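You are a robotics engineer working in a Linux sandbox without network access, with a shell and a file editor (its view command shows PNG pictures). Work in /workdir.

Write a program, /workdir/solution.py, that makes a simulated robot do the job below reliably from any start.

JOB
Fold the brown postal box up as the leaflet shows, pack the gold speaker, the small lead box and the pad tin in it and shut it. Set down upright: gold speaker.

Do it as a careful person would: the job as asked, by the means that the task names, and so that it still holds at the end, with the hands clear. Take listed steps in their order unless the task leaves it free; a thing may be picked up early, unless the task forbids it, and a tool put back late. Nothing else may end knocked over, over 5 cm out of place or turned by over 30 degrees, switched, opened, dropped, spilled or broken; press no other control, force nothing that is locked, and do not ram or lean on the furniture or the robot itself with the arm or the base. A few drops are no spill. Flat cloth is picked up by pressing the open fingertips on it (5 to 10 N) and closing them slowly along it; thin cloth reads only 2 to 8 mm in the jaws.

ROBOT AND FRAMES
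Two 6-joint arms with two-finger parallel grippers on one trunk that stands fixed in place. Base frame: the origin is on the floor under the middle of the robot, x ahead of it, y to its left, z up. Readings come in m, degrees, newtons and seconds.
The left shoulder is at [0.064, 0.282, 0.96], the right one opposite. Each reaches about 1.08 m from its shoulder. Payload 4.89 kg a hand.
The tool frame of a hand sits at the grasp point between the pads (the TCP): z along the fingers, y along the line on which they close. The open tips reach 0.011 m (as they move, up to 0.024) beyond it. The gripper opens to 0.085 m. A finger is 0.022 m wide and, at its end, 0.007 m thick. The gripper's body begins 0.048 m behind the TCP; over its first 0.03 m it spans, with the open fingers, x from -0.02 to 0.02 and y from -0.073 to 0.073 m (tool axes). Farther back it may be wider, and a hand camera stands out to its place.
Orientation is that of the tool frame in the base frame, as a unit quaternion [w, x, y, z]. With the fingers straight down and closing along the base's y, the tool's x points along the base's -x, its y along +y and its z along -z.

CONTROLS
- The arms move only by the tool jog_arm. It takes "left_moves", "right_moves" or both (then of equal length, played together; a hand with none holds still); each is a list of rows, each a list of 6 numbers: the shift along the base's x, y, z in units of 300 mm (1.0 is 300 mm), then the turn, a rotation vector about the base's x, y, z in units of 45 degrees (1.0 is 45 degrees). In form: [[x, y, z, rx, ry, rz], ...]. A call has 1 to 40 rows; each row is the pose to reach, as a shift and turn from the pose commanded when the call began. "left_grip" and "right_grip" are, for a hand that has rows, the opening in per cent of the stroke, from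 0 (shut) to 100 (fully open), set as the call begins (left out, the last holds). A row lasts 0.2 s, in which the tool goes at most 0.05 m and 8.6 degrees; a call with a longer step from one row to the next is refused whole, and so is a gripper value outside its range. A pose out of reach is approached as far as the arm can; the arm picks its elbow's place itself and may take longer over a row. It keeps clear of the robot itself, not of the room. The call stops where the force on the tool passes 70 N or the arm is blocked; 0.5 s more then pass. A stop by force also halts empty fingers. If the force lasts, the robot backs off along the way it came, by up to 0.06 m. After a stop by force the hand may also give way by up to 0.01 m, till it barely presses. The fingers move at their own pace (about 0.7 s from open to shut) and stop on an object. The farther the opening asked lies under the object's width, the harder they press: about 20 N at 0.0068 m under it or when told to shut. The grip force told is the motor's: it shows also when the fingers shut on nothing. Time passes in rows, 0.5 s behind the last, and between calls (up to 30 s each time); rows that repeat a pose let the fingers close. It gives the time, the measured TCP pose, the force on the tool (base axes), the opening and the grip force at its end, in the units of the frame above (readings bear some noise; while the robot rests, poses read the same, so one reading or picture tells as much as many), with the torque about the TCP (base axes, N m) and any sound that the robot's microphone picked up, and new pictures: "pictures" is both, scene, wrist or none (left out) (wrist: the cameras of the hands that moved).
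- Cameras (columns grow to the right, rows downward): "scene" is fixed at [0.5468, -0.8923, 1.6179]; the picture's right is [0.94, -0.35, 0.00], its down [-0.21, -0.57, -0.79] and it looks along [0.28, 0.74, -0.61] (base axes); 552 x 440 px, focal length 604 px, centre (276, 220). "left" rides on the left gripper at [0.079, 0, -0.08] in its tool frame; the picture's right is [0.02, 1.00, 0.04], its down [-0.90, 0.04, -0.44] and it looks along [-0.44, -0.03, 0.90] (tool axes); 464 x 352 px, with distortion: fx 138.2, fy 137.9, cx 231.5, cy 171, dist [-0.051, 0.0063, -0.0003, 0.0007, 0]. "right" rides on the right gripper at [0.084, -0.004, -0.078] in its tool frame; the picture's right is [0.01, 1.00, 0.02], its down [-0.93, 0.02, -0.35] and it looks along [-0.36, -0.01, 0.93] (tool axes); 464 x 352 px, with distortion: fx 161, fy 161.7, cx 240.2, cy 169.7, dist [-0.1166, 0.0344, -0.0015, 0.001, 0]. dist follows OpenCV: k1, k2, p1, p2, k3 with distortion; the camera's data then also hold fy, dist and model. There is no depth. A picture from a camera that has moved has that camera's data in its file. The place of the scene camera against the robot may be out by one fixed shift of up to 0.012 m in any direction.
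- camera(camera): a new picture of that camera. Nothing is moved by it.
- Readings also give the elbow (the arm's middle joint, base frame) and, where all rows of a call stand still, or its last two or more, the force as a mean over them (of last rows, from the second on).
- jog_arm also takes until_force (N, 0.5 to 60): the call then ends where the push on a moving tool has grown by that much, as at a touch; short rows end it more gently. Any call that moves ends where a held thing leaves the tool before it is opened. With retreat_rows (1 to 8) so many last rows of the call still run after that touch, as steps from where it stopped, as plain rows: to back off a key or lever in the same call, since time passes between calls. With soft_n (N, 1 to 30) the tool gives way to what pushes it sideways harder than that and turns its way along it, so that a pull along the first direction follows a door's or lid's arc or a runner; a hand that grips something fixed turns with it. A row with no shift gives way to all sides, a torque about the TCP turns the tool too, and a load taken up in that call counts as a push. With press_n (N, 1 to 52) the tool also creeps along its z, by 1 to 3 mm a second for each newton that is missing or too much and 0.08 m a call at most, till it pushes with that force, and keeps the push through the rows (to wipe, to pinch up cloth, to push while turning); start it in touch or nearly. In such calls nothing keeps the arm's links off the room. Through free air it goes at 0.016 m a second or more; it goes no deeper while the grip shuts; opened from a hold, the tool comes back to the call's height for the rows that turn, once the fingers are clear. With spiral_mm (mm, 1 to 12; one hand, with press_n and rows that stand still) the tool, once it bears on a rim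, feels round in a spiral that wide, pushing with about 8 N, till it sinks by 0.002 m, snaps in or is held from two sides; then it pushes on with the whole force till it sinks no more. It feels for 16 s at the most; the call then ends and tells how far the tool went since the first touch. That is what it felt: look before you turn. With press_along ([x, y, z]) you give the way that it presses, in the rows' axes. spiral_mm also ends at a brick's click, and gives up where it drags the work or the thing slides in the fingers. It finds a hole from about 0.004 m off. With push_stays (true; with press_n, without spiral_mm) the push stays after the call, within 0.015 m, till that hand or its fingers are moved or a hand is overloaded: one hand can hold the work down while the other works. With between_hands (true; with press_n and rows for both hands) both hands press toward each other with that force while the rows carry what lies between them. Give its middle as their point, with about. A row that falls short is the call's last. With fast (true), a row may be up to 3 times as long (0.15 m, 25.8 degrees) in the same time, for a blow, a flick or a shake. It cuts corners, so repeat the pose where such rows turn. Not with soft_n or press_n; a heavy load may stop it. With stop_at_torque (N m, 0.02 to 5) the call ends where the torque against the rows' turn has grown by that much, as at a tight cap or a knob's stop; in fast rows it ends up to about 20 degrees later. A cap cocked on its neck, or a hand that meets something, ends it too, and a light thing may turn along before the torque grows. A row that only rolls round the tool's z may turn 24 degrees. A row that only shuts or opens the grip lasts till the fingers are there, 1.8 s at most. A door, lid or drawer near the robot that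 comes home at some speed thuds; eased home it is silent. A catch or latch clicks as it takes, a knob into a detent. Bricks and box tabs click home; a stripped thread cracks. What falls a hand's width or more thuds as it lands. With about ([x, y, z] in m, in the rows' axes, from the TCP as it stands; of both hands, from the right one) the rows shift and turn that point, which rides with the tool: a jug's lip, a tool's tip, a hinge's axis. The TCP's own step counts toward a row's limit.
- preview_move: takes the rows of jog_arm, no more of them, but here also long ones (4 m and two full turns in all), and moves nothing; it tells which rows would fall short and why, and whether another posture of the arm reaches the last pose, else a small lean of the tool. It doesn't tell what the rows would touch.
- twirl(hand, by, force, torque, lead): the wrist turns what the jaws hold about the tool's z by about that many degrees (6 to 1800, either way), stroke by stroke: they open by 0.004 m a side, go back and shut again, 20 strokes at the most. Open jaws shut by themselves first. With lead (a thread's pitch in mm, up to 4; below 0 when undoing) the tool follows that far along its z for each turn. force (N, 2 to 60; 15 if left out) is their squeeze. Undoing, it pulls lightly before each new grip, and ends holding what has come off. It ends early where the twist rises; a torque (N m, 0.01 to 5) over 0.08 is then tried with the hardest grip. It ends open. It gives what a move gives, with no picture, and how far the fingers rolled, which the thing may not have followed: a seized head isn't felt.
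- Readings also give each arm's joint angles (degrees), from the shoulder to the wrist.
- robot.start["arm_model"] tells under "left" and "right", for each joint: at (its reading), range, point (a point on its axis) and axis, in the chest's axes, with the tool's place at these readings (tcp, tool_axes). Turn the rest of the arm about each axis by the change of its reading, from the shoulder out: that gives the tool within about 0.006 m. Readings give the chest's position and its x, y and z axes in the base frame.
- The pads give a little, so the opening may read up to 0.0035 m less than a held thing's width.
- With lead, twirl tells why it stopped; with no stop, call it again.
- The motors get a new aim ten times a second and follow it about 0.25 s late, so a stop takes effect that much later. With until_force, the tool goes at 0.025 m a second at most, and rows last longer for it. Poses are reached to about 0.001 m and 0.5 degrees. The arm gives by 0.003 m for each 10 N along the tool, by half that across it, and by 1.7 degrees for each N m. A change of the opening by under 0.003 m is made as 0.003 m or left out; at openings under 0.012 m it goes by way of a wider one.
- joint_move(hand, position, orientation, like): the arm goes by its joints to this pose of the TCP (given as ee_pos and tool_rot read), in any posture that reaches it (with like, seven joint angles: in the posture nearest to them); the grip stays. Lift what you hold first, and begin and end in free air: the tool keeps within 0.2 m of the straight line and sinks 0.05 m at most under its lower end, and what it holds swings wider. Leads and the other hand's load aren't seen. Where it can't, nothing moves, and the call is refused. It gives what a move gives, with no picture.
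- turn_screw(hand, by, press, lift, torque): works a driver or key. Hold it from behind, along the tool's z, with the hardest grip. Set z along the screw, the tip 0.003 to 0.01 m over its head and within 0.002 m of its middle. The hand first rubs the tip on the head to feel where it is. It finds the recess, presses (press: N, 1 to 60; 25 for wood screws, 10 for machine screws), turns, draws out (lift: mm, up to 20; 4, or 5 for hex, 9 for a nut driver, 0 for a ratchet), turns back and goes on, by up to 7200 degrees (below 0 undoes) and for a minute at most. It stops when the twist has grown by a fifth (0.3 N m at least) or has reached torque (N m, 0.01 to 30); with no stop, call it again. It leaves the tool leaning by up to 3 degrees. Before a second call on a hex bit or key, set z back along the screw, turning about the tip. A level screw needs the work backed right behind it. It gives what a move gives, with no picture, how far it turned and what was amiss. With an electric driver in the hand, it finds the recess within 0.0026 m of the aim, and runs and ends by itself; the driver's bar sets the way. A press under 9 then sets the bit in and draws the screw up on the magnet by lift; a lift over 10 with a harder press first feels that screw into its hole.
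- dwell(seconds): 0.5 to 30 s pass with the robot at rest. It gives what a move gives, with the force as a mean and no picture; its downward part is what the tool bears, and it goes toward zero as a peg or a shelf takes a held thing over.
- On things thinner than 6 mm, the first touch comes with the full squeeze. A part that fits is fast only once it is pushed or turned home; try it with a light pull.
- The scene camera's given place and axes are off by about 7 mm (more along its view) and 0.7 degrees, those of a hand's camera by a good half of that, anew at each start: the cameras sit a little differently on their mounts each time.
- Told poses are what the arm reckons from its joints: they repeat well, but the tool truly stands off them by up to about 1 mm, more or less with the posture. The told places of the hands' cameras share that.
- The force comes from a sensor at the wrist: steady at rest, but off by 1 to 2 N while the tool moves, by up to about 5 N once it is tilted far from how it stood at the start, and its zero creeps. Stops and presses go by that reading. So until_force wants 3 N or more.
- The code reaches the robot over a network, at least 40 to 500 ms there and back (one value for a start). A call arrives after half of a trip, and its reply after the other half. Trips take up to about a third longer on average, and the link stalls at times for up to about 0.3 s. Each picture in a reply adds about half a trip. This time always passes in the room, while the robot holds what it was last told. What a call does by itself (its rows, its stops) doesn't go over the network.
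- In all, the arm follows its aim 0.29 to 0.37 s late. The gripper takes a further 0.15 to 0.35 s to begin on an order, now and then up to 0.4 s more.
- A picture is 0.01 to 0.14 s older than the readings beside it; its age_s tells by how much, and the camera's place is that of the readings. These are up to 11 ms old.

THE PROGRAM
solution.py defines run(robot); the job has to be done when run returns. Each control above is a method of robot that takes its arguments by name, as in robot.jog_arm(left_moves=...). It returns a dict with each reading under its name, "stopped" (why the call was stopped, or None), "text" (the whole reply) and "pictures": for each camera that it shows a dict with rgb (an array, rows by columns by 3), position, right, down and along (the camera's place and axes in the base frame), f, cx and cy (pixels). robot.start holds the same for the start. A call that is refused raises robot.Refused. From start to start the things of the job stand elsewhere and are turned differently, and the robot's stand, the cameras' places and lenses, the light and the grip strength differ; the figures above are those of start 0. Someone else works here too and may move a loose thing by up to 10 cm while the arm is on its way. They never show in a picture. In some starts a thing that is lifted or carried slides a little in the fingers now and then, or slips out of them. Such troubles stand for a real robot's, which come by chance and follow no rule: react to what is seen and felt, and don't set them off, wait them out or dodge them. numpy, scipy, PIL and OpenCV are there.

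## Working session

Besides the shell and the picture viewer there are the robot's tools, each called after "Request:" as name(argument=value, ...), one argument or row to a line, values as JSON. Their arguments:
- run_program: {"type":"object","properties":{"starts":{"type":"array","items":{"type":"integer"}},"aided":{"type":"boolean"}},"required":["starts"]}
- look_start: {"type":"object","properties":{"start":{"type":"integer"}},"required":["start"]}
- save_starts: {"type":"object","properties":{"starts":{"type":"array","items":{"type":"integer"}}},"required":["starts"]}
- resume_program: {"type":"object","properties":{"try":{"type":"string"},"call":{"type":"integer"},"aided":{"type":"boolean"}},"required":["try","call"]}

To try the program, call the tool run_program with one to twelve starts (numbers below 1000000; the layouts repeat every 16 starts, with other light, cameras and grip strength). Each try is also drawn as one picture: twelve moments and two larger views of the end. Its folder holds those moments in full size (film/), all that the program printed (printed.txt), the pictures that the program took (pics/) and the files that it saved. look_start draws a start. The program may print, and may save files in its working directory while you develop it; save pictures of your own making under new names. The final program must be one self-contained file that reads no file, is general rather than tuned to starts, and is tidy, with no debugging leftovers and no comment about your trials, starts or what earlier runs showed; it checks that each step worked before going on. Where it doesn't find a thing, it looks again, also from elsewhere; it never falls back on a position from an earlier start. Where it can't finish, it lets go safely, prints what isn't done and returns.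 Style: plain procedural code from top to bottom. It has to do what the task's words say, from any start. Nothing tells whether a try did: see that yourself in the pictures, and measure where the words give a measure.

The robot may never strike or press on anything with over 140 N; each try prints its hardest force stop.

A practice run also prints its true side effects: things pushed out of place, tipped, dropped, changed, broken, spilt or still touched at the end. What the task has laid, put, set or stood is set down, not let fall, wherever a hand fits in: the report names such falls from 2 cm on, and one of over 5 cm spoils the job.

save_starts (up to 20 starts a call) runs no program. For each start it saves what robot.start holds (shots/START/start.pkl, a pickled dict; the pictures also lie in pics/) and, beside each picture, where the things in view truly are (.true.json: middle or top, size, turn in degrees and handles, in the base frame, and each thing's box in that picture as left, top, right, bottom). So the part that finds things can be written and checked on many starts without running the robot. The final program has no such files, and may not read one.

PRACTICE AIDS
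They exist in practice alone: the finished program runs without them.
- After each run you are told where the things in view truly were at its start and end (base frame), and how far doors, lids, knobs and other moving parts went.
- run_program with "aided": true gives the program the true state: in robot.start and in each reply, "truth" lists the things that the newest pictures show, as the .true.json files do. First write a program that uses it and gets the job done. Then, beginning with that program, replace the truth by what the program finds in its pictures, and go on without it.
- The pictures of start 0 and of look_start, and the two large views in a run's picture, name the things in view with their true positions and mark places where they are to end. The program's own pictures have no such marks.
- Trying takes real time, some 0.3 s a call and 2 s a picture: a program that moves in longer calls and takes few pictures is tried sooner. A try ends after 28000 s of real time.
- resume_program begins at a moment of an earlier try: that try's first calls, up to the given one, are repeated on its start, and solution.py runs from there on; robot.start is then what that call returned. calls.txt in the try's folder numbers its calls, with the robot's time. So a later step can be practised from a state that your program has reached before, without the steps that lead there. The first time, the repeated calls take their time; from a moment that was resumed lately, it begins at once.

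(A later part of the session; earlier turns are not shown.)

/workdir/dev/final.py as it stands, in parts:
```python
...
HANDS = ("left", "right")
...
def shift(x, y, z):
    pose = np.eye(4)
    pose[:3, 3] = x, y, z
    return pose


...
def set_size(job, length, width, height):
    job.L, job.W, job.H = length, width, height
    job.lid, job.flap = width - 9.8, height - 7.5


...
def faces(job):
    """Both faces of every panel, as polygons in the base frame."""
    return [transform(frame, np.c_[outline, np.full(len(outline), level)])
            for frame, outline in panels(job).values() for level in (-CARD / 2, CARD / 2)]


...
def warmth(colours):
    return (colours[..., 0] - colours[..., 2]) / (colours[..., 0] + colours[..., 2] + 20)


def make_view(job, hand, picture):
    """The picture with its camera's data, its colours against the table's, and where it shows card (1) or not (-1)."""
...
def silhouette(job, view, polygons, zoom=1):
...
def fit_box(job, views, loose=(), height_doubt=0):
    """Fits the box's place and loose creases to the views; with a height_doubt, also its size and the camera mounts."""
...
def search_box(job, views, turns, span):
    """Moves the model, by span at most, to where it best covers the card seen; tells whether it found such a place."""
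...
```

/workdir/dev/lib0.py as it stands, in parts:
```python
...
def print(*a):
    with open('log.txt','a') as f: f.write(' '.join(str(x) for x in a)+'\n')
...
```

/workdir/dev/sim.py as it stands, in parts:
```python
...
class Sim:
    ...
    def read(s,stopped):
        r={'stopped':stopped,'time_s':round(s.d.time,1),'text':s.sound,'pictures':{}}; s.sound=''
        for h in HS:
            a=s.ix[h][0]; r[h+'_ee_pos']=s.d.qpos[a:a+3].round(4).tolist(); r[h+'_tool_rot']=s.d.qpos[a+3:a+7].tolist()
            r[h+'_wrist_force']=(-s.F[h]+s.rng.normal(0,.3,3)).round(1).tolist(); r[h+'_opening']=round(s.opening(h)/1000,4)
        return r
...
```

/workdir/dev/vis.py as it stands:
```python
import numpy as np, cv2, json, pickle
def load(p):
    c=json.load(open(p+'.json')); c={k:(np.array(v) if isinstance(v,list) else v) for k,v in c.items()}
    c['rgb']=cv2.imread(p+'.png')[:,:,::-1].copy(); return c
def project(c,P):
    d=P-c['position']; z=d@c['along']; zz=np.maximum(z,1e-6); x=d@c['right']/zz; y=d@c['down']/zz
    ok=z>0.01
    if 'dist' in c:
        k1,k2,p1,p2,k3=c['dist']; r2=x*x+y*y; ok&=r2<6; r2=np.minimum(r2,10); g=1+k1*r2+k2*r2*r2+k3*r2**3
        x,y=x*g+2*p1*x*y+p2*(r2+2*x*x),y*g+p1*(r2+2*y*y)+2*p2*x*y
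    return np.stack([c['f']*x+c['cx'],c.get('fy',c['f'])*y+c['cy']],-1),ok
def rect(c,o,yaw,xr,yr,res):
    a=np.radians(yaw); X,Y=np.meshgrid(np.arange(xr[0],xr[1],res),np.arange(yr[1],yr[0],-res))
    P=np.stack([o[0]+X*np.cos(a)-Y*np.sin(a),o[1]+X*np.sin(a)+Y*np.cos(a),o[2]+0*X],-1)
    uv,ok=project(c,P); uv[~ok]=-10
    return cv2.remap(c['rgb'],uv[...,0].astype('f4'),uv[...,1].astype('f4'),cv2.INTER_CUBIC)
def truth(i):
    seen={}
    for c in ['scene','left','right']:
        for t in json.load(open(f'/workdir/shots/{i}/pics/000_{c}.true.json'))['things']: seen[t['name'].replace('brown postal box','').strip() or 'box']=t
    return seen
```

```bash
cd /workdir && ls runs/066_start153/pics | head -60; cat dev/p.py; ls dev
```

```text
000_left.json
000_left.png
000_right.json
000_right.png
000_scene.json
000_scene.png
002_left.json
002_left.png
003_right.json
003_right.png
006_left.json
006_left.png
009_left.json
009_left.png
010_right.json
010_right.png
012_left.json
012_left.png
015_left.json
015_left.png
016_right.json
016_right.png
018_left.json
018_left.png
025_left.json
025_left.png
026_right.json
026_right.png
028_left.json
028_left.png
029_right.json
029_right.png
032_left.json
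032_left.png
035_left.json
035_left.png
036_right.json
036_right.png
038_left.json
038_left.png
041_left.json
041_left.png
042_right.json
042_right.png
044_left.json
044_left.png
051_left.json
051_left.png
052_right.json
052_right.png
054_left.json
054_left.png
055_right.json
055_right.png
058_left.json
058_left.png
061_left.json
061_left.png
062_right.json
062_right.png
"""p.py cols scale run:call[:x0,y0,x1,y1] ... : pictures by camera call number (or fN for film)"""
import sys,cv2,numpy as np,glob,os
cols=int(sys.argv[1]); sc=float(sys.argv[2]); ims=[]; run=None
for a in sys.argv[3:]:
    a=a.split(':')
    if '_' in a[0]: r=a.pop(0).split('_'); run=f'/workdir/runs/{int(r[0]):03d}_start{r[1]}'
    n=a[0]
    if n[0]=='f': f=glob.glob(f'{run}/film/{int(n[1:]):02d}_*.png')[0]; lab=os.path.basename(f)[:-4]
    else:
        cams=[int(l.split()[0]) for l in open(run+'/calls.txt') if l.strip().endswith('camera')]; P=[p for p in sorted(glob.glob(run+'/pics/*.png')) if '/000_' not in p]
        cams=cams[len(cams)-len(P):]; k=min(range(len(cams)),key=lambda k:abs(cams[k]-int(n))); f=P[k]; lab=f'call{cams[k]} '+os.path.basename(f)[:-4]
    im=cv2.imread(f)
    if a[1:]: x0,y0,x1,y1=map(int,a[1].split(',')); im=im[y0:y1,x0:x1]
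    im=cv2.resize(im,(int(464*sc),int(352*sc)),interpolation=cv2.INTER_CUBIC if sc*464>im.shape[1] else cv2.INTER_AREA); cv2.putText(im,run[23:]+' '+lab,(3,14),0,.45,(0,0,255)); ims.append(im)
while len(ims)%cols: ims.append(ims[0]*0)
cv2.imwrite('/workdir/tmp/a.png',np.vstack([np.hstack(ims[k:k+cols]) for k in range(0,len(ims),cols)]))
aid.py
arm.py
b.py
b.sh
core_v1.py
e1.py
e2.py
e3.py
e4.py
ed.py
ends.py
final.py
l.py
l.sh
lib0.py
lint.py
m.py
maps.py
o.sh
p.py
q.sh
see_v1.py
sim.py
steps_v1.py
steps_v2.py
sub.py
t.py
v.py
vis.py
x1.py
x2.py
x3.py
```

```bash
cd /workdir; cat dev/v.py; cat dev/m.py; python3 dev/m.py 66_153 3 0.9 2 3 6 9 10 12 15 16 18 2>&1 | tail -3; head -30 runs/066_start153/calls.txt
```

```text
import sys,pickle,json,time; sys.path.insert(0,'/workdir/dev')
import vis
exec(''.join(open(f'/workdir/dev/{n}.py').read() for n in ('final',)))
HALF=0.5
_H = [61, 63, 59.5, 58.5, 64.5, 63.5, 59.5, 62.5, 60, 58.5, 59, 58, 59.5, 61, 59, 63.5]
np.set_printoptions(precision=2,suppress=True,linewidth=200)
def tjob(i):
    b=vis.truth(i)['box']; job=SimpleNamespace(L=b['size'][0]*1000,W=b['size'][1]*1000,H=_H[i%16],mount={h:np.zeros(6) for h in HANDS},folds={}); set_size(job,job.L,job.W,job.H)
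    job.box=shift(b['centre'][0]*1000,b['centre'][1]*1000,(b['centre'][2]*1000-1.5+sum(b['foot_top_z'])*1000-3)/3)@turn('z',b['yaw']); return job
def start_views(i):
    p=pickle.load(open(f'/workdir/shots/{i}/start.pkl','rb'))['pictures']; return {h:make_view(h,p[h]) for h in p}
def overlay(job,view,z=2,m=None):
    im=cv2.resize(np.uint8(view.image[:,:,::-1]),None,fx=z,fy=z,interpolation=cv2.INTER_CUBIC)
    for b in borders(faces(job)[1::2]):
        p=project(job,view,b); p=p[p[:,0]!=-999]
        if len(p): cv2.polylines(im,[np.int32(((p+.5)*z-.5)*16)],True,(0,0,255),1,cv2.LINE_AA,4)
    if m is not None:
        for p in m[1]: cv2.circle(im,tuple(np.int32((p+.5)*z)),1,(0,255,0),-1)
    return im
def grid(ims,cols):
    while len(ims)%cols: ims.append(ims[0]*0)
    cv2.imwrite('/workdir/tmp/a.png',np.vstack([np.hstack(ims[k:k+cols]) for k in range(0,len(ims),cols)]))
import glob,os
def run_views(d):
    out=[]; J=SimpleNamespace(white={})
    for p in sorted(glob.glob(f'/workdir/runs/{d}/pics/*.png')):
        n,h=os.path.basename(p)[:-4].split('_')
        if int(n) and h!='scene': v=make_view(J,h,vis.load(p[:-4])); v.n=int(n); v.path=p[:-4]; out.append(v)
    return out
def balanced(v): return v.colours
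def state(d,k):
    _,n,s=pickle.load(open(f'/workdir/runs/{d}/state{k}.pkl','rb')); return SimpleNamespace(**s)
def view_at(job,d,call):
    run=f'/workdir/runs/{d}'
    cams=[int(l.split()[0]) for l in open(run+'/calls.txt') if l.strip().endswith('camera')]; P=[p for p in sorted(glob.glob(run+'/pics/*.png')) if '/000_' not in p]
    cams=cams[len(cams)-len(P):]; k=min(range(len(cams)),key=lambda k:abs(cams[k]-call)); f=P[k]
    return make_view(job,f[:-4].split('_')[-1],vis.load(f[:-4]))
def photo_calls(d,step,again=None):
    out=[];k=-1;n=-1
    for l in open(f'/workdir/runs/{d}/log.txt'):
        if l.startswith('=='): k=int(l.split()[1]); n+=k==step
        elif k==step and again in (None,n) and (' photograph ' in l or ' peek ' in l): out.append(int(l.split()[0]))
    return out
import sys,cv2,numpy as np,glob
# usage: m.py run cols scale name...
run=glob.glob(f'/workdir/runs/{sys.argv[1]}'+('' if 'start' in sys.argv[1] else '_*'))[0]
cols=int(sys.argv[2]); sc=float(sys.argv[3]); ims=[]
for n in sys.argv[4:]:
    n,*crop=n.split(':')
    fs=sorted(glob.glob(f'{run}/film/{int(n[1:]):02d}_*.png') if n[0]=='f' else glob.glob(f'{run}/pics/{int(n):03d}_*.png') if n.isdigit() else glob.glob(f'{run}/{n}'))
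    for f in fs:
        im=cv2.imread(f)
        if crop: x0,y0,x1,y1=map(int,crop[0].split(',')); im=im[y0:y1,x0:x1]
        im=cv2.resize(im,(int(464*sc),int(352*sc)),interpolation=cv2.INTER_CUBIC if sc*464>im.shape[1] else cv2.INTER_AREA); cv2.putText(im,f.split('/')[-1][:-4],(3,14),0,.45,(0,0,255)); ims.append(im)
while len(ims)%cols: ims.append(ims[0]*0)
cv2.imwrite('/workdir/tmp/a.png',np.vstack([np.hstack(ims[k:k+cols]) for k in range(0,len(ims),cols)]))
    run=glob.glob(f'/workdir/runs/{sys.argv[1]}'+('' if 'start' in sys.argv[1] else '_*'))[0]
        ~~~~~~~~~~~~~~~~~~~~~~~~~~~~~~~~~~~~~~~~~~~~~~~~~~~~~~~~~~~~~~~~~~~~~~~~~~~~~~~~~~^^^
IndexError: list index out of range
1 3.7 s jog_arm
2 3.7 s camera
3 3.8 s camera
4 7.0 s jog_arm
5 7.1 s camera
6 14.1 s jog_arm
7 14.2 s camera
8 14.3 s camera
9 17.4 s jog_arm
10 17.5 s camera
11 24.4 s jog_arm
12 24.5 s camera
13 24.6 s camera
14 27.7 s jog_arm
15 27.8 s camera
16 30.9 s jog_arm
17 32.6 s jog_arm
18 33.5 s jog_arm
19 37.0 s jog_arm
20 37.0 s camera
21 37.1 s camera
22 41.4 s jog_arm
23 41.5 s camera
24 41.6 s camera
25 44.7 s jog_arm
26 44.8 s camera
27 51.7 s jog_arm
28 51.8 s camera
29 51.9 s camera
30 55.0 s jog_arm
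```

```bash
cd /workdir && python3 dev/m.py 066_start153 3 0.9 2 3 6 9 10 12 15 16 18
```

```text
(no output)
```

View /workdir/tmp/a.png

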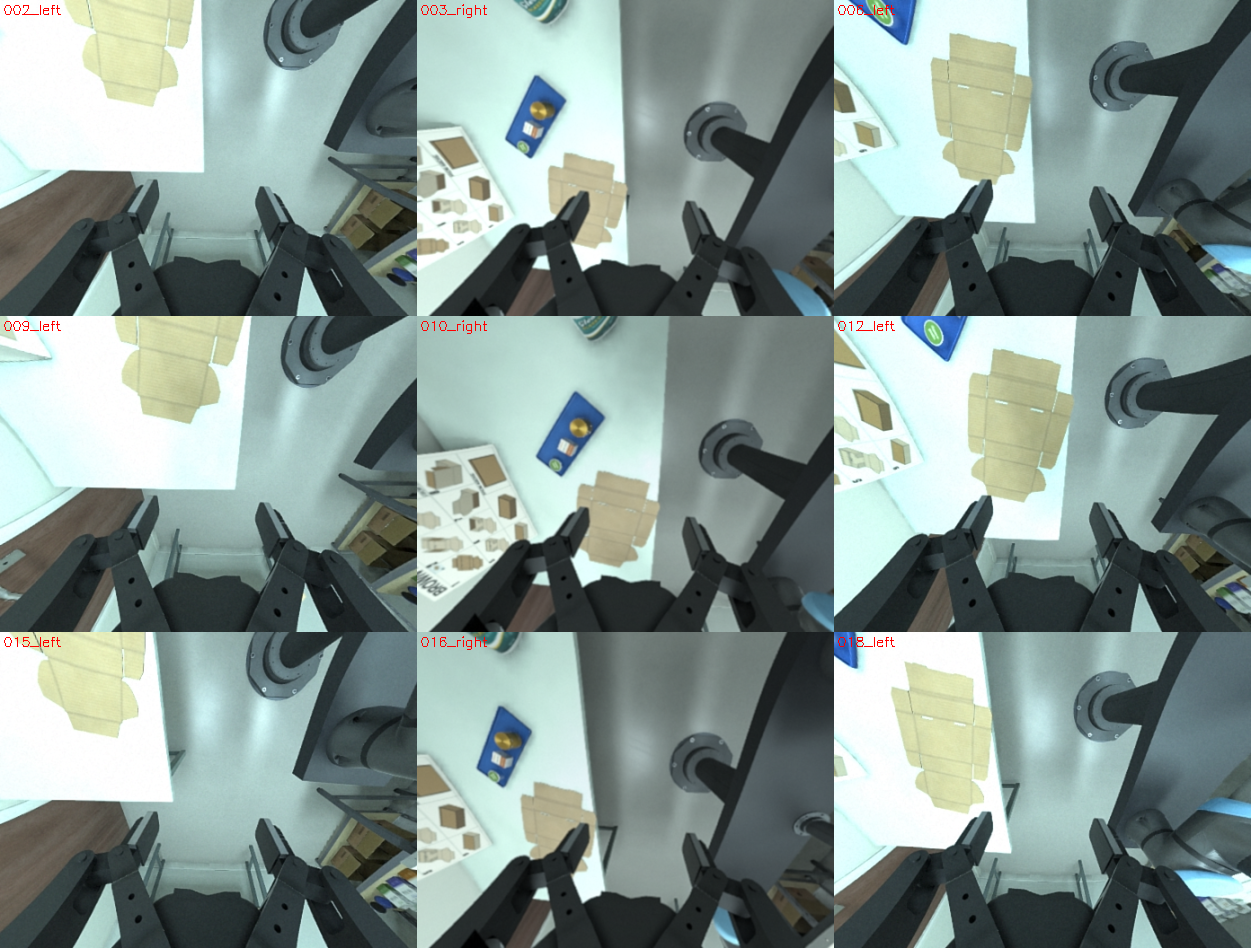

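```bash
cd /workdir && cat > tmp/w.py <<'E'
exec(open('/workdir/dev/v.py').read())
import re as _re
runs=sorted(d for d in os.listdir('runs') if int(d[:3]) in (51,54,60,63,66))
for d in runs:
    P=[p for p in sorted(glob.glob(f'runs/{d}/pics/*.png')) if '/000_' not in p][:3]
    J=SimpleNamespace(white={}); out=[]
    for p in P:
        h=p[:-4].split('_')[-1]; v=make_view(J,h,vis.load(p[:-4]))
        part=v.image[:234].reshape(-1,3); w=warmth(150*v.colours)[:234]; m=(w>0.05)&(v.colours[:234,:,0]>0.4)
        out.append('clip %.2f w %.2f'%((part.max(1)>=252).mean(), np.median(w[m]) if m.any() else 0))
    print(d,int(d.split('start')[1])%16,J.white['left'],J.white['right'],*out)
E
python3 tmp/w.py
```

```text
051_start81 1 [172. 184. 200.] [147. 162. 169.] clip 0.00 w 0.20 clip 0.00 w 0.19 clip 0.00 w 0.20
051_start82 2 [159. 166. 185.] [128. 156. 172.] clip 0.00 w 0.20 clip 0.00 w 0.22 clip 0.00 w 0.21
051_start84 4 [234. 254. 255.] [165. 174. 180.] clip 0.37 w 0.15 clip 0.00 w 0.19 clip 0.28 w 0.15
051_start86 6 [177. 186. 177.] [171. 180. 179.] clip 0.00 w 0.19 clip 0.00 w 0.19 clip 0.00 w 0.19
051_start87 7 [198. 212. 214.] [165. 188. 181.] clip 0.00 w 0.16 clip 0.00 w 0.18 clip 0.13 w 0.17
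051_start88 8 [155. 205. 222.] [170. 213. 219.] clip 0.00 w 0.06 clip 0.01 w 0.06 clip 0.00 w 0.11
051_start90 10 [210. 245. 252.] [177. 207. 223.] clip 0.25 w 0.18 clip 0.04 w 0.18 clip 0.18 w 0.18
051_start91 11 [141. 167. 182.] [138. 161. 154.] clip 0.00 w 0.19 clip 0.00 w 0.18 clip 0.03 w 0.20
051_start93 13 [168. 200. 190.] [190. 202. 213.] clip 0.00 w 0.20 clip 0.00 w 0.16 clip 0.05 w 0.20
051_start94 14 [171. 199. 207.] [202. 212. 221.] clip 0.00 w 0.18 clip 0.02 w 0.16 clip 0.00 w 0.18
051_start95 15 [176. 189. 198.] [148. 161. 168.] clip 0.00 w 0.18 clip 0.00 w 0.20 clip 0.00 w 0.18
054_start101 5 [162. 173. 200.] [153. 188. 191.] clip 0.00 w 0.21 clip 0.00 w 0.21 clip 0.00 w 0.21
054_start103 7 [170. 185. 199.] [133. 154. 157.] clip 0.02 w 0.18 clip 0.00 w 0.19 clip 0.00 w 0.15
054_start104 8 [199. 221. 206.] [197. 217. 249.] clip 0.00 w 0.16 clip 0.21 w 0.15 clip 0.00 w 0.17
054_start105 9 [181. 201. 200.] [192. 211. 225.] clip 0.00 w 0.20 clip 0.06 w 0.19 clip 0.00 w 0.20
054_start107 11 [182. 201. 199.] [225. 231. 241.] clip 0.00 w 0.16 clip 0.16 w 0.19 clip 0.00 w 0.16
054_start108 12 [141. 151. 153.] [138. 149. 153.] clip 0.00 w 0.20 clip 0.00 w 0.08 clip 0.00 w 0.19
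054_start109 13 [140. 157. 156.] [140. 158. 165.] clip 0.00 w 0.19 clip 0.00 w 0.21 clip 0.00 w 0.19
054_start111 15 [225. 253. 233.] [189. 208. 199.] clip 0.26 w 0.16 clip 0.07 w 0.17 clip 0.20 w 0.16
054_start96 0 [189. 214. 215.] [179. 204. 217.] clip 0.00 w 0.15 clip 0.04 w 0.09 clip 0.00 w 0.15
054_start99 3 [150. 164. 165.] [152. 180. 174.] clip 0.00 w 0.16 clip 0.00 w 0.17 clip 0.00 w 0.16
060_start112 0 [191. 214. 218.] [164. 194. 209.] clip 0.00 w 0.20 clip 0.00 w 0.06 clip 0.11 w 0.20
060_start113 1 [183. 196. 201.] [177. 187. 191.] clip 0.00 w 0.20 clip 0.00 w 0.18 clip 0.00 w 0.19
060_start114 2 [183. 190. 190.] [158. 168. 170.] clip 0.00 w 0.18 clip 0.00 w 0.17 clip 0.00 w 0.18
060_start115 3 [167. 200. 187.] [167. 202. 196.] clip 0.00 w 0.20 clip 0.00 w 0.17 clip 0.00 w 0.20
060_start116 4 [169. 184. 178.] [167. 173. 184.] clip 0.00 w 0.18 clip 0.00 w 0.21 clip 0.00 w 0.18
060_start117 5 [173. 193. 183.] [164. 174. 173.] clip 0.00 w 0.17 clip 0.00 w 0.18 clip 0.00 w 0.17
060_start118 6 [191. 202. 197.] [169. 188. 198.] clip 0.00 w 0.18 clip 0.00 w 0.20 clip 0.10 w 0.17
060_start119 7 [139. 161. 166.] [140. 150. 157.] clip 0.00 w 0.18 clip 0.00 w 0.20 clip 0.00 w 0.19
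060_start120 8 [207. 250. 248.] [190. 206. 243.] clip 0.21 w 0.18 clip 0.16 w 0.12 clip 0.22 w 0.19
060_start121 9 [213. 213. 217.] [162. 167. 186.] clip 0.00 w 0.19 clip 0.00 w 0.21 clip 0.00 w 0.20
060_start122 10 [149. 180. 189.] [147. 155. 168.] clip 0.01 w 0.07 clip 0.00 w 0.06 clip 0.00 w 0.13
060_start123 11 [185. 197. 209.] [185. 214. 205.] clip 0.00 w 0.18 clip 0.01 w 0.20 clip 0.00 w 0.18
063_start124 12 [183. 213. 218.] [231. 225. 233.] clip 0.00 w 0.18 clip 0.08 w 0.19 clip 0.03 w 0.18
063_start125 13 [176. 194. 174.] [189. 196. 173.] clip 0.01 w 0.15 clip 0.01 w 0.18 clip 0.00 w 0.16
063_start126 14 [225. 236. 251.] [207. 240. 253.] clip 0.22 w 0.17 clip 0.25 w 0.13 clip 0.06 w 0.16
063_start127 15 [185. 192. 206.] [152. 170. 193.] clip 0.01 w 0.17 clip 0.00 w 0.12 clip 0.00 w 0.17
063_start128 0 [192. 204. 204.] [149. 167. 173.] clip 0.01 w 0.15 clip 0.00 w 0.16 clip 0.00 w 0.15
063_start129 1 [167. 186. 195.] [152. 170. 171.] clip 0.00 w 0.16 clip 0.00 w 0.18 clip 0.00 w 0.16
063_start130 2 [140. 160. 164.] [140. 151. 160.] clip 0.00 w 0.19 clip 0.00 w 0.21 clip 0.00 w 0.19
063_start132 4 [184. 200. 205.] [164. 195. 200.] clip 0.06 w 0.16 clip 0.03 w 0.19 clip 0.11 w 0.16
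063_start136 8 [157. 159. 162.] [152. 174. 192.] clip 0.00 w 0.19 clip 0.02 w 0.19 clip 0.00 w 0.19
063_start137 9 [172. 188. 200.] [190. 222. 247.] clip 0.00 w 0.18 clip 0.18 w 0.19 clip 0.00 w 0.18
063_start140 12 [160. 184. 184.] [155. 189. 205.] clip 0.00 w 0.17 clip 0.00 w 0.20 clip 0.00 w 0.17
063_start142 14 [172. 198. 193.] [173. 192. 197.] clip 0.00 w 0.21 clip 0.00 w 0.19 clip 0.00 w 0.20
066_start143 15 [198. 227. 236.] [205. 219. 214.] clip 0.10 w 0.18 clip 0.05 w 0.17 clip 0.00 w 0.17
066_start144 0 [185. 198. 228.] [190. 213. 239.] clip 0.04 w 0.15 clip 0.10 w 0.16 clip 0.05 w 0.14
066_start145 1 [160. 181. 190.] [114. 131. 148.] clip 0.00 w 0.19 clip 0.00 w 0.19 clip 0.00 w 0.19
066_start147 3 [168. 193. 186.] [175. 202. 196.] clip 0.00 w 0.18 clip 0.00 w 0.19 clip 0.00 w 0.18
066_start148 4 [135. 159. 172.] [150. 165. 163.] clip 0.00 w 0.16 clip 0.00 w 0.18 clip 0.00 w 0.15
066_start149 5 [169. 167. 176.] [150. 158. 166.] clip 0.00 w 0.15 clip 0.00 w 0.19 clip 0.00 w 0.15
066_start150 6 [150. 172. 167.] [145. 174. 185.] clip 0.00 w 0.20 clip 0.00 w 0.20 clip 0.00 w 0.20
066_start151 7 [164. 161. 162.] [169. 192. 184.] clip 0.00 w 0.21 clip 0.00 w 0.19 clip 0.00 w 0.21
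066_start152 8 [171. 180. 203.] [159. 176. 200.] clip 0.00 w 0.06 clip 0.02 w 0.17 clip 0.01 w 0.13
066_start153 9 [250. 254. 254.] [203. 237. 228.] clip 0.30 w 0.10 clip 0.13 w 0.15 clip 0.25 w 0.10
066_start155 11 [150. 164. 179.] [182. 191. 205.] clip 0.00 w 0.20 clip 0.02 w 0.19 clip 0.00 w 0.20
066_start157 13 [174. 175. 199.] [176. 189. 195.] clip 0.00 w 0.18 clip 0.00 w 0.10 clip 0.14 w 0.17
```

```bash
cd /workdir && cat > tmp/w2.py <<'E'
exec(open('/workdir/dev/v.py').read())
from multiprocessing import Pool
def white_old(image):
    part = image[:2 * len(image) // 3].reshape(-1, 3); light = part[:, 1] + part[:, 2]
    return np.median(part[light >= np.percentile(light, 55)], axis=0)
def white_a(image):
    part = image[:2 * len(image) // 3].reshape(-1, 3); part=part[part.max(1)<250]; light = part[:, 1] + part[:, 2]
    return np.median(part[light >= np.percentile(light, 55)], axis=0)
def white_b(image):
    part = image[:2 * len(image) // 3].reshape(-1, 3); part=part[part.max(1)<250]; light = part[:, 2]
    return np.median(part[light >= np.percentile(light, 55)], axis=0)
def white_g(image):
    return image[310:345,200:270].reshape(-1,3).mean(0)
def one(d):
    cv2.setNumThreads(1)
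    P=[p for p in sorted(glob.glob(f'runs/{d}/pics/*.png')) if '/000_' not in p][:10]
    pics=[(p[:-4].split('_')[-1],vis.load(p[:-4])) for p in P]
    job=SimpleNamespace(white={h:white_b(np.float32(p['rgb'])) for h,p in pics[:2]},folds={},mount=dict.fromkeys(HANDS,np.zeros(6)),box=shift(580,170,750)); set_size(job,200,130,61)
    views=[make_view(job,h,p) for h,p in pics]
    ok=search_box(job,views[:3],range(0,360,5),700); n=fit_box(job,views[:3],height_doubt=20)
    out=[d,'%2d'%(int(d.split('start')[1])%16),n]
    for f in white_old,white_a,white_b,white_g:
        out.append('|')
        for k,h in enumerate(HANDS):
            w=f(views[k].image); w=w/w.mean()*white_old(views[k].image).mean(); c=[];t=[]
            for v in views:
                if v.hand!=h: continue
                m=silhouette(job,v,faces(job)); m[220:]=0; W=warmth(150*v.image/w); b=v.image.max(-1)>60; b[220:]=0
                c+=list(W[(cv2.erode(m,np.ones((7,7)))>0)&b]); t+=list(W[(cv2.dilate(m,np.ones((19,19)))>cv2.dilate(m,np.ones((9,9))))&b])
            out.append('%.2f/%5.2f'%(np.median(c),np.median(t)))
        if f is not white_g: out.append('%.2f'%min(f(v.image).mean()/white_old(v.image).mean() for v in views[:2]))
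    return out
runs=sorted(d for d in os.listdir('runs') if int(d[:3]) in (51,54,60,63,66))
with Pool(4) as p:
    for o in p.map(one,runs): print(*o)
E
nproc; time python3 tmp/w2.py
```

```text
2
051_start81  1 848 | 0.20/ 0.00 0.20/-0.00 1.00 | 0.20/ 0.00 0.20/-0.00 1.00 | 0.20/-0.00 0.20/-0.00 1.00 | 0.20/-0.00 0.21/ 0.02
051_start82  2 825 | 0.21/-0.01 0.22/-0.01 1.00 | 0.21/-0.01 0.22/-0.01 1.00 | 0.22/-0.01 0.22/-0.01 1.00 | 0.21/-0.02 0.21/-0.02
051_start84  4 852 | 0.15/-0.02 0.20/-0.00 1.00 | 0.18/ 0.01 0.20/-0.00 0.88 | 0.18/ 0.01 0.20/-0.00 0.88 | 0.17/-0.00 0.20/ 0.01
051_start86  6 925 | 0.19/-0.02 0.21/ 0.00 1.00 | 0.19/-0.02 0.21/ 0.00 1.00 | 0.19/-0.02 0.21/ 0.00 1.00 | 0.16/-0.06 0.17/-0.04
051_start87  7 992 | 0.17/-0.00 0.18/ 0.01 1.00 | 0.17/-0.01 0.18/ 0.01 0.99 | 0.17/-0.00 0.18/ 0.01 0.99 | 0.17/-0.01 0.22/ 0.04
051_start88  8 776 | 0.22/-0.00 0.24/ 0.00 1.00 | 0.22/-0.00 0.23/ 0.00 0.99 | 0.22/-0.00 0.23/ 0.00 0.99 | 0.19/-0.04 0.22/-0.01
051_start90 10 767 | 0.18/-0.00 0.19/ 0.00 1.00 | 0.17/-0.01 0.19/ 0.00 0.92 | 0.17/-0.01 0.19/ 0.00 0.92 | 0.20/ 0.01 0.19/ 0.00
051_start91 11 780 | 0.20/-0.00 0.19/-0.00 1.00 | 0.20/-0.00 0.19/-0.00 1.00 | 0.20/ 0.00 0.19/ 0.00 1.00 | 0.21/ 0.01 0.22/ 0.03
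051_start93 13 942 | 0.21/-0.00 0.17/ 0.01 1.00 | 0.21/-0.00 0.17/ 0.01 1.00 | 0.21/-0.00 0.17/ 0.01 1.00 | 0.21/ 0.00 0.19/ 0.03
051_start94 14 949 | 0.18/-0.01 0.16/-0.01 1.00 | 0.18/-0.01 0.16/-0.00 0.99 | 0.18/-0.01 0.16/-0.00 0.99 | 0.19/-0.01 0.18/ 0.02
051_start95 15 872 | 0.19/-0.00 0.21/ 0.00 1.00 | 0.19/-0.00 0.21/ 0.00 1.00 | 0.19/-0.00 0.20/-0.00 1.00 | 0.18/-0.01 0.22/ 0.02
054_start101  5 1024 | 0.22/-0.02 0.22/-0.00 1.00 | 0.22/-0.02 0.22/-0.00 1.00 | 0.22/-0.02 0.22/-0.00 1.00 | 0.20/-0.05 0.22/-0.01
054_start103  7 936 | 0.23/-0.00 0.20/-0.01 1.00 | 0.23/-0.01 0.20/-0.01 0.99 | 0.23/-0.00 0.20/-0.01 0.99 | 0.20/-0.03 0.20/-0.00
054_start104  8 751 | 0.17/ 0.00 0.19/ 0.02 1.00 | 0.17/ 0.00 0.15/-0.02 0.89 | 0.17/ 0.00 0.18/ 0.01 0.87 | 0.19/ 0.03 0.20/ 0.04
054_start105  9 835 | 0.21/-0.00 0.20/ 0.00 1.00 | 0.21/-0.00 0.20/ 0.00 0.97 | 0.21/-0.00 0.20/ 0.00 0.96 | 0.21/ 0.00 0.22/ 0.03
054_start107 11 758 | 0.16/-0.01 0.19/-0.01 1.00 | 0.16/-0.01 0.20/-0.00 0.91 | 0.16/-0.01 0.20/-0.00 0.91 | 0.17/-0.01 0.20/ 0.00
054_start108 12 945 | 0.20/-0.02 0.21/-0.01 1.00 | 0.20/-0.02 0.21/-0.01 1.00 | 0.20/-0.01 0.21/-0.01 1.00 | 0.19/-0.03 0.21/-0.01
054_start109 13 949 | 0.20/-0.01 0.22/-0.01 1.00 | 0.20/-0.01 0.22/-0.01 1.00 | 0.20/-0.01 0.22/-0.01 0.99 | 0.19/-0.02 0.24/ 0.01
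054_start111 15 994 | 0.16/-0.01 0.19/ 0.01 1.00 | 0.16/-0.02 0.18/ 0.00 0.96 | 0.16/-0.01 0.18/ 0.01 0.95 | 0.17/-0.01 0.19/ 0.02
054_start96  0 713 | 0.15/-0.00 0.17/ 0.01 1.00 | 0.15/-0.00 0.18/ 0.01 0.99 | 0.16/-0.00 0.18/ 0.01 0.98 | 0.19/ 0.03 0.20/ 0.04
054_start99  3 884 | 0.17/ 0.00 0.17/ 0.01 1.00 | 0.17/ 0.00 0.17/ 0.01 1.00 | 0.17/ 0.00 0.17/ 0.01 1.00 | 0.18/ 0.02 0.21/ 0.05
060_start112  0 706 | 0.21/-0.01 0.21/ 0.00 1.00 | 0.20/-0.01 0.21/ 0.00 1.00 | 0.21/-0.01 0.21/ 0.00 0.99 | 0.19/-0.03 0.20/-0.01
060_start113  1 870 | 0.20/-0.00 0.18/-0.01 1.00 | 0.20/-0.00 0.18/-0.01 1.00 | 0.20/-0.00 0.18/-0.01 0.99 | 0.21/ 0.01 0.22/ 0.03
060_start114  2 882 | 0.18/-0.01 0.18/-0.00 1.00 | 0.18/-0.01 0.18/-0.00 1.00 | 0.19/-0.01 0.18/-0.00 1.00 | 0.18/-0.02 0.18/-0.00
060_start115  3 891 | 0.20/-0.01 0.18/ 0.00 1.00 | 0.20/-0.01 0.17/-0.00 1.00 | 0.20/-0.01 0.17/-0.00 1.00 | 0.21/ 0.00 0.21/ 0.03
060_start116  4 823 | 0.19/-0.00 0.21/-0.01 1.00 | 0.19/-0.00 0.21/-0.01 1.00 | 0.19/-0.00 0.22/-0.00 1.00 | 0.19/-0.00 0.25/ 0.03
060_start117  5 1018 | 0.18/-0.01 0.19/-0.00 1.00 | 0.18/-0.01 0.19/-0.00 1.00 | 0.18/-0.01 0.19/-0.00 1.00 | 0.19/-0.00 0.19/-0.00
060_start118  6 913 | 0.18/-0.02 0.21/-0.01 1.00 | 0.19/-0.01 0.21/-0.01 0.99 | 0.19/-0.01 0.21/-0.00 0.99 | 0.17/-0.03 0.21/ 0.00
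060_start119  7 923 | 0.19/-0.02 0.21/-0.02 1.00 | 0.19/-0.02 0.21/-0.02 1.00 | 0.19/-0.02 0.21/-0.02 1.00 | 0.18/-0.03 0.21/-0.02
060_start120  8 712 | 0.20/ 0.02 0.21/ 0.03 1.00 | 0.14/-0.05 0.15/-0.03 0.79 | 0.15/-0.03 0.18/ 0.00 0.78 | 0.18/-0.01 0.22/ 0.04
060_start121  9 863 | 0.20/-0.01 0.22/-0.00 1.00 | 0.20/-0.01 0.22/-0.00 1.00 | 0.20/-0.01 0.22/-0.00 1.00 | 0.19/-0.02 0.23/ 0.01
060_start122 10 878 | 0.23/-0.00 0.25/-0.01 1.00 | 0.23/-0.01 0.25/-0.01 1.00 | 0.23/-0.00 0.25/-0.00 1.00 | 0.21/-0.03 0.25/-0.00
060_start123 11 780 | 0.18/-0.01 0.20/-0.00 1.00 | 0.18/-0.01 0.20/-0.00 1.00 | 0.18/-0.01 0.20/-0.01 0.99 | 0.18/-0.01 0.23/ 0.03
063_start124 12 932 | 0.18/-0.00 0.20/ 0.00 1.00 | 0.18/-0.00 0.20/ 0.01 0.98 | 0.18/-0.00 0.20/ 0.01 0.97 | 0.18/ 0.00 0.22/ 0.03
063_start125 13 1008 | 0.16/-0.01 0.19/-0.00 1.00 | 0.16/-0.01 0.19/-0.00 0.99 | 0.16/-0.01 0.19/-0.00 0.98 | 0.17/-0.00 0.20/ 0.00
063_start126 14 980 | 0.17/-0.01 0.18/ 0.03 1.00 | 0.18/-0.00 0.18/ 0.04 0.87 | 0.18/-0.00 0.18/ 0.04 0.87 | 0.16/-0.02 0.15/ 0.01
063_start127 15 970 | 0.17/-0.01 0.20/ 0.01 1.00 | 0.17/-0.01 0.20/ 0.01 1.00 | 0.17/-0.01 0.20/ 0.01 0.99 | 0.15/-0.04 0.23/ 0.04
063_start128  0 687 | 0.16/-0.01 0.17/-0.00 1.00 | 0.16/-0.01 0.17/-0.00 0.99 | 0.17/-0.00 0.17/ 0.00 0.99 | 0.17/-0.00 0.18/ 0.00
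063_start129  1 766 | 0.16/-0.03 0.19/-0.02 1.00 | 0.16/-0.03 0.19/-0.02 1.00 | 0.16/-0.03 0.19/-0.02 1.00 | 0.18/-0.01 0.21/ 0.00
063_start130  2 832 | 0.20/-0.00 0.21/-0.00 1.00 | 0.20/-0.00 0.21/-0.00 1.00 | 0.20/-0.00 0.21/-0.00 1.00 | 0.21/ 0.01 0.24/ 0.03
063_start132  4 851 | 0.17/-0.01 0.21/ 0.01 1.00 | 0.17/-0.01 0.21/ 0.01 0.98 | 0.17/-0.01 0.21/ 0.02 0.98 | 0.16/-0.02 0.20/ 0.01
063_start136  8 778 | 0.19/-0.00 0.20/-0.01 1.00 | 0.19/-0.00 0.20/-0.01 0.99 | 0.19/-0.00 0.20/-0.01 0.99 | 0.18/-0.02 0.21/ 0.01
063_start137  9 817 | 0.19/-0.00 0.21/ 0.00 1.00 | 0.19/-0.00 0.13/-0.08 0.77 | 0.19/-0.00 0.16/-0.05 0.75 | 0.11/-0.09 0.24/ 0.03
063_start140 12 935 | 0.17/-0.01 0.21/ 0.01 1.00 | 0.17/-0.01 0.21/ 0.01 1.00 | 0.17/-0.01 0.21/ 0.01 1.00 | 0.19/ 0.00 0.25/ 0.06
063_start142 14 965 | 0.21/-0.02 0.19/-0.01 1.00 | 0.21/-0.02 0.19/-0.01 1.00 | 0.21/-0.02 0.19/-0.01 1.00 | 0.21/-0.02 0.21/ 0.01
066_start143 15 986 | 0.18/-0.00 0.18/ 0.01 1.00 | 0.17/-0.01 0.18/ 0.01 0.95 | 0.17/-0.01 0.18/ 0.02 0.94 | 0.18/ 0.00 0.19/ 0.02
066_start144  0 11 | -0.02/-0.02 0.01/ 0.01 1.00 | -0.07/-0.07 0.00/ 0.00 0.89 | -0.08/-0.08 0.00/ 0.00 0.90 | 0.05/ 0.05 0.04/ 0.04
066_start145  1 844 | 0.20/-0.00 0.20/-0.01 1.00 | 0.20/-0.00 0.20/-0.01 1.00 | 0.19/-0.00 0.20/-0.01 1.00 | 0.19/-0.01 0.21/-0.00
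066_start147  3 977 | 0.18/-0.01 0.20/ 0.00 1.00 | 0.18/-0.01 0.20/ 0.00 1.00 | 0.18/-0.01 0.20/ 0.01 1.00 | 0.17/-0.02 0.22/ 0.03
066_start148  4 876 | 0.16/-0.01 0.18/-0.01 1.00 | 0.16/-0.01 0.18/-0.01 1.00 | 0.15/-0.01 0.18/-0.00 1.00 | 0.18/ 0.02 0.19/ 0.00
066_start149  5 966 | 0.16/-0.04 0.20/-0.01 1.00 | 0.16/-0.04 0.20/-0.01 1.00 | 0.16/-0.04 0.20/-0.01 1.00 | 0.19/-0.02 0.20/-0.02
066_start150  6 925 | 0.20/-0.02 0.20/ 0.00 1.00 | 0.20/-0.02 0.20/ 0.00 1.00 | 0.21/-0.01 0.20/ 0.00 0.99 | 0.21/-0.01 0.23/ 0.04
066_start151  7 931 | 0.22/-0.01 0.19/-0.01 1.00 | 0.22/-0.01 0.19/-0.01 1.00 | 0.22/-0.01 0.19/-0.01 1.00 | 0.18/-0.05 0.20/-0.00
066_start152  8 746 | 0.21/-0.02 0.19/-0.01 1.00 | 0.21/-0.02 0.19/-0.01 0.99 | 0.21/-0.01 0.19/-0.01 0.99 | 0.19/-0.04 0.21/ 0.01
066_start153  9 812 | 0.11/ 0.00 0.16/ 0.02 1.00 | 0.14/ 0.04 0.15/ 0.01 0.77 | 0.15/ 0.05 0.15/ 0.01 0.76 | 0.20/ 0.11 0.17/ 0.03
066_start155 11 812 | 0.20/ 0.00 0.20/ 0.00 1.00 | 0.20/ 0.00 0.20/ 0.01 0.99 | 0.20/ 0.00 0.20/ 0.01 0.99 | 0.16/-0.05 0.22/ 0.03
066_start157 13 741 | 0.18/-0.00 0.19/-0.00 1.00 | 0.18/-0.00 0.19/-0.00 1.00 | 0.18/-0.00 0.19/ 0.00 1.00 | 0.17/-0.02 0.23/ 0.04
real	1m19.787s
user	2m32.662s
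sys	0m4.262s
```

```bash
cd /workdir && grep -n camera runs/066_start152/calls.txt | sed -n '50,90p' | tr '\n' ';'; ls runs/066_start152/pics/*.png | wc -l; cat dev/x2.py; cat dev/b.py
```

```text
310:310 715.2 s camera;312:312 718.2 s camera;314:314 722.0 s camera;316:316 724.6 s camera;321:321 732.4 s camera;322:322 732.9 s camera;325:325 738.6 s camera;327:327 741.7 s camera;329:329 745.6 s camera;331:331 748.2 s camera;333:333 751.7 s camera;335:335 754.7 s camera;337:337 758.4 s camera;339:339 761.0 s camera;341:341 764.0 s camera;343:343 767.1 s camera;345:345 771.0 s camera;347:347 773.6 s camera;352:352 781.4 s camera;353:353 781.9 s camera;356:356 787.5 s camera;358:358 790.5 s camera;360:360 794.3 s camera;362:362 797.1 s camera;364:364 800.5 s camera;366:366 803.5 s camera;368:368 807.0 s camera;370:370 809.6 s camera;372:372 812.7 s camera;374:374 815.9 s camera;376:376 819.8 s camera;378:378 822.4 s camera;383:383 830.1 s camera;384:384 830.6 s camera;86
import subprocess,sys
subprocess.run(f'python3 dev/b.py 99 {sys.argv[1]} 8',shell=True)
s=open('solution.py').read()
s=s.replace("    if not set_down(job, job.box @ slot):\n",f"""    if name not in _DROPPED:
        _DROPPED.add(name); move(job, 'right', [shift({sys.argv[2]}) @ job.aim['right']]); move(job, 'right', [job.aim['right']], opening(job, 'right') + 5, rest=4); raise RuntimeError('staged')
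    if not set_down(job, job.box @ slot):\n""")+"_DROPPED = set()\n"
open('solution.py','w').write(s)
"""b.py [stop] [run step] : dev build;  b.py f : final build"""
import sys,pickle,base64,glob,py_compile
a=sys.argv[1:]; s=open('/workdir/dev/final.py').read(); st=None
if a==['f']: open('/workdir/solution.py','w').write(s); py_compile.compile('/workdir/solution.py',doraise=True); sys.exit()
k='    for number, (_, *step) in enumerate(steps):'; assert k in s
s=s.replace(k,'    steps = dev_steps(job, steps)\n'+k)
k='    return job.box is not start'; assert k in s
s=s.replace(k,'    job.score = score\n'+k)+open('/workdir/dev/aid.py').read()
if len(a)>1:
    raw=open(f'/workdir/runs/{a[1]}/state{a[2]}.pkl','rb').read(); k,n,d=pickle.loads(raw); print('resume',a[1],'call',n)
    import numpy as np,zlib
    st=base64.b64encode(zlib.compress(pickle.dumps((k,n,{**d,'depth':np.int16(d['depth']),'clearance':np.int16(d['clearance'])}))))
s=s.replace('pickle.loads(base64.b64decode(_STATE))',"pickle.loads(__import__('zlib').decompress(base64.b64decode(_STATE)))")
open('/workdir/solution.py','w').write(s+f'_STOP = {a[0] if a else 99}\n_STATE = {st}\n'); py_compile.compile('/workdir/solution.py',doraise=True)
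```

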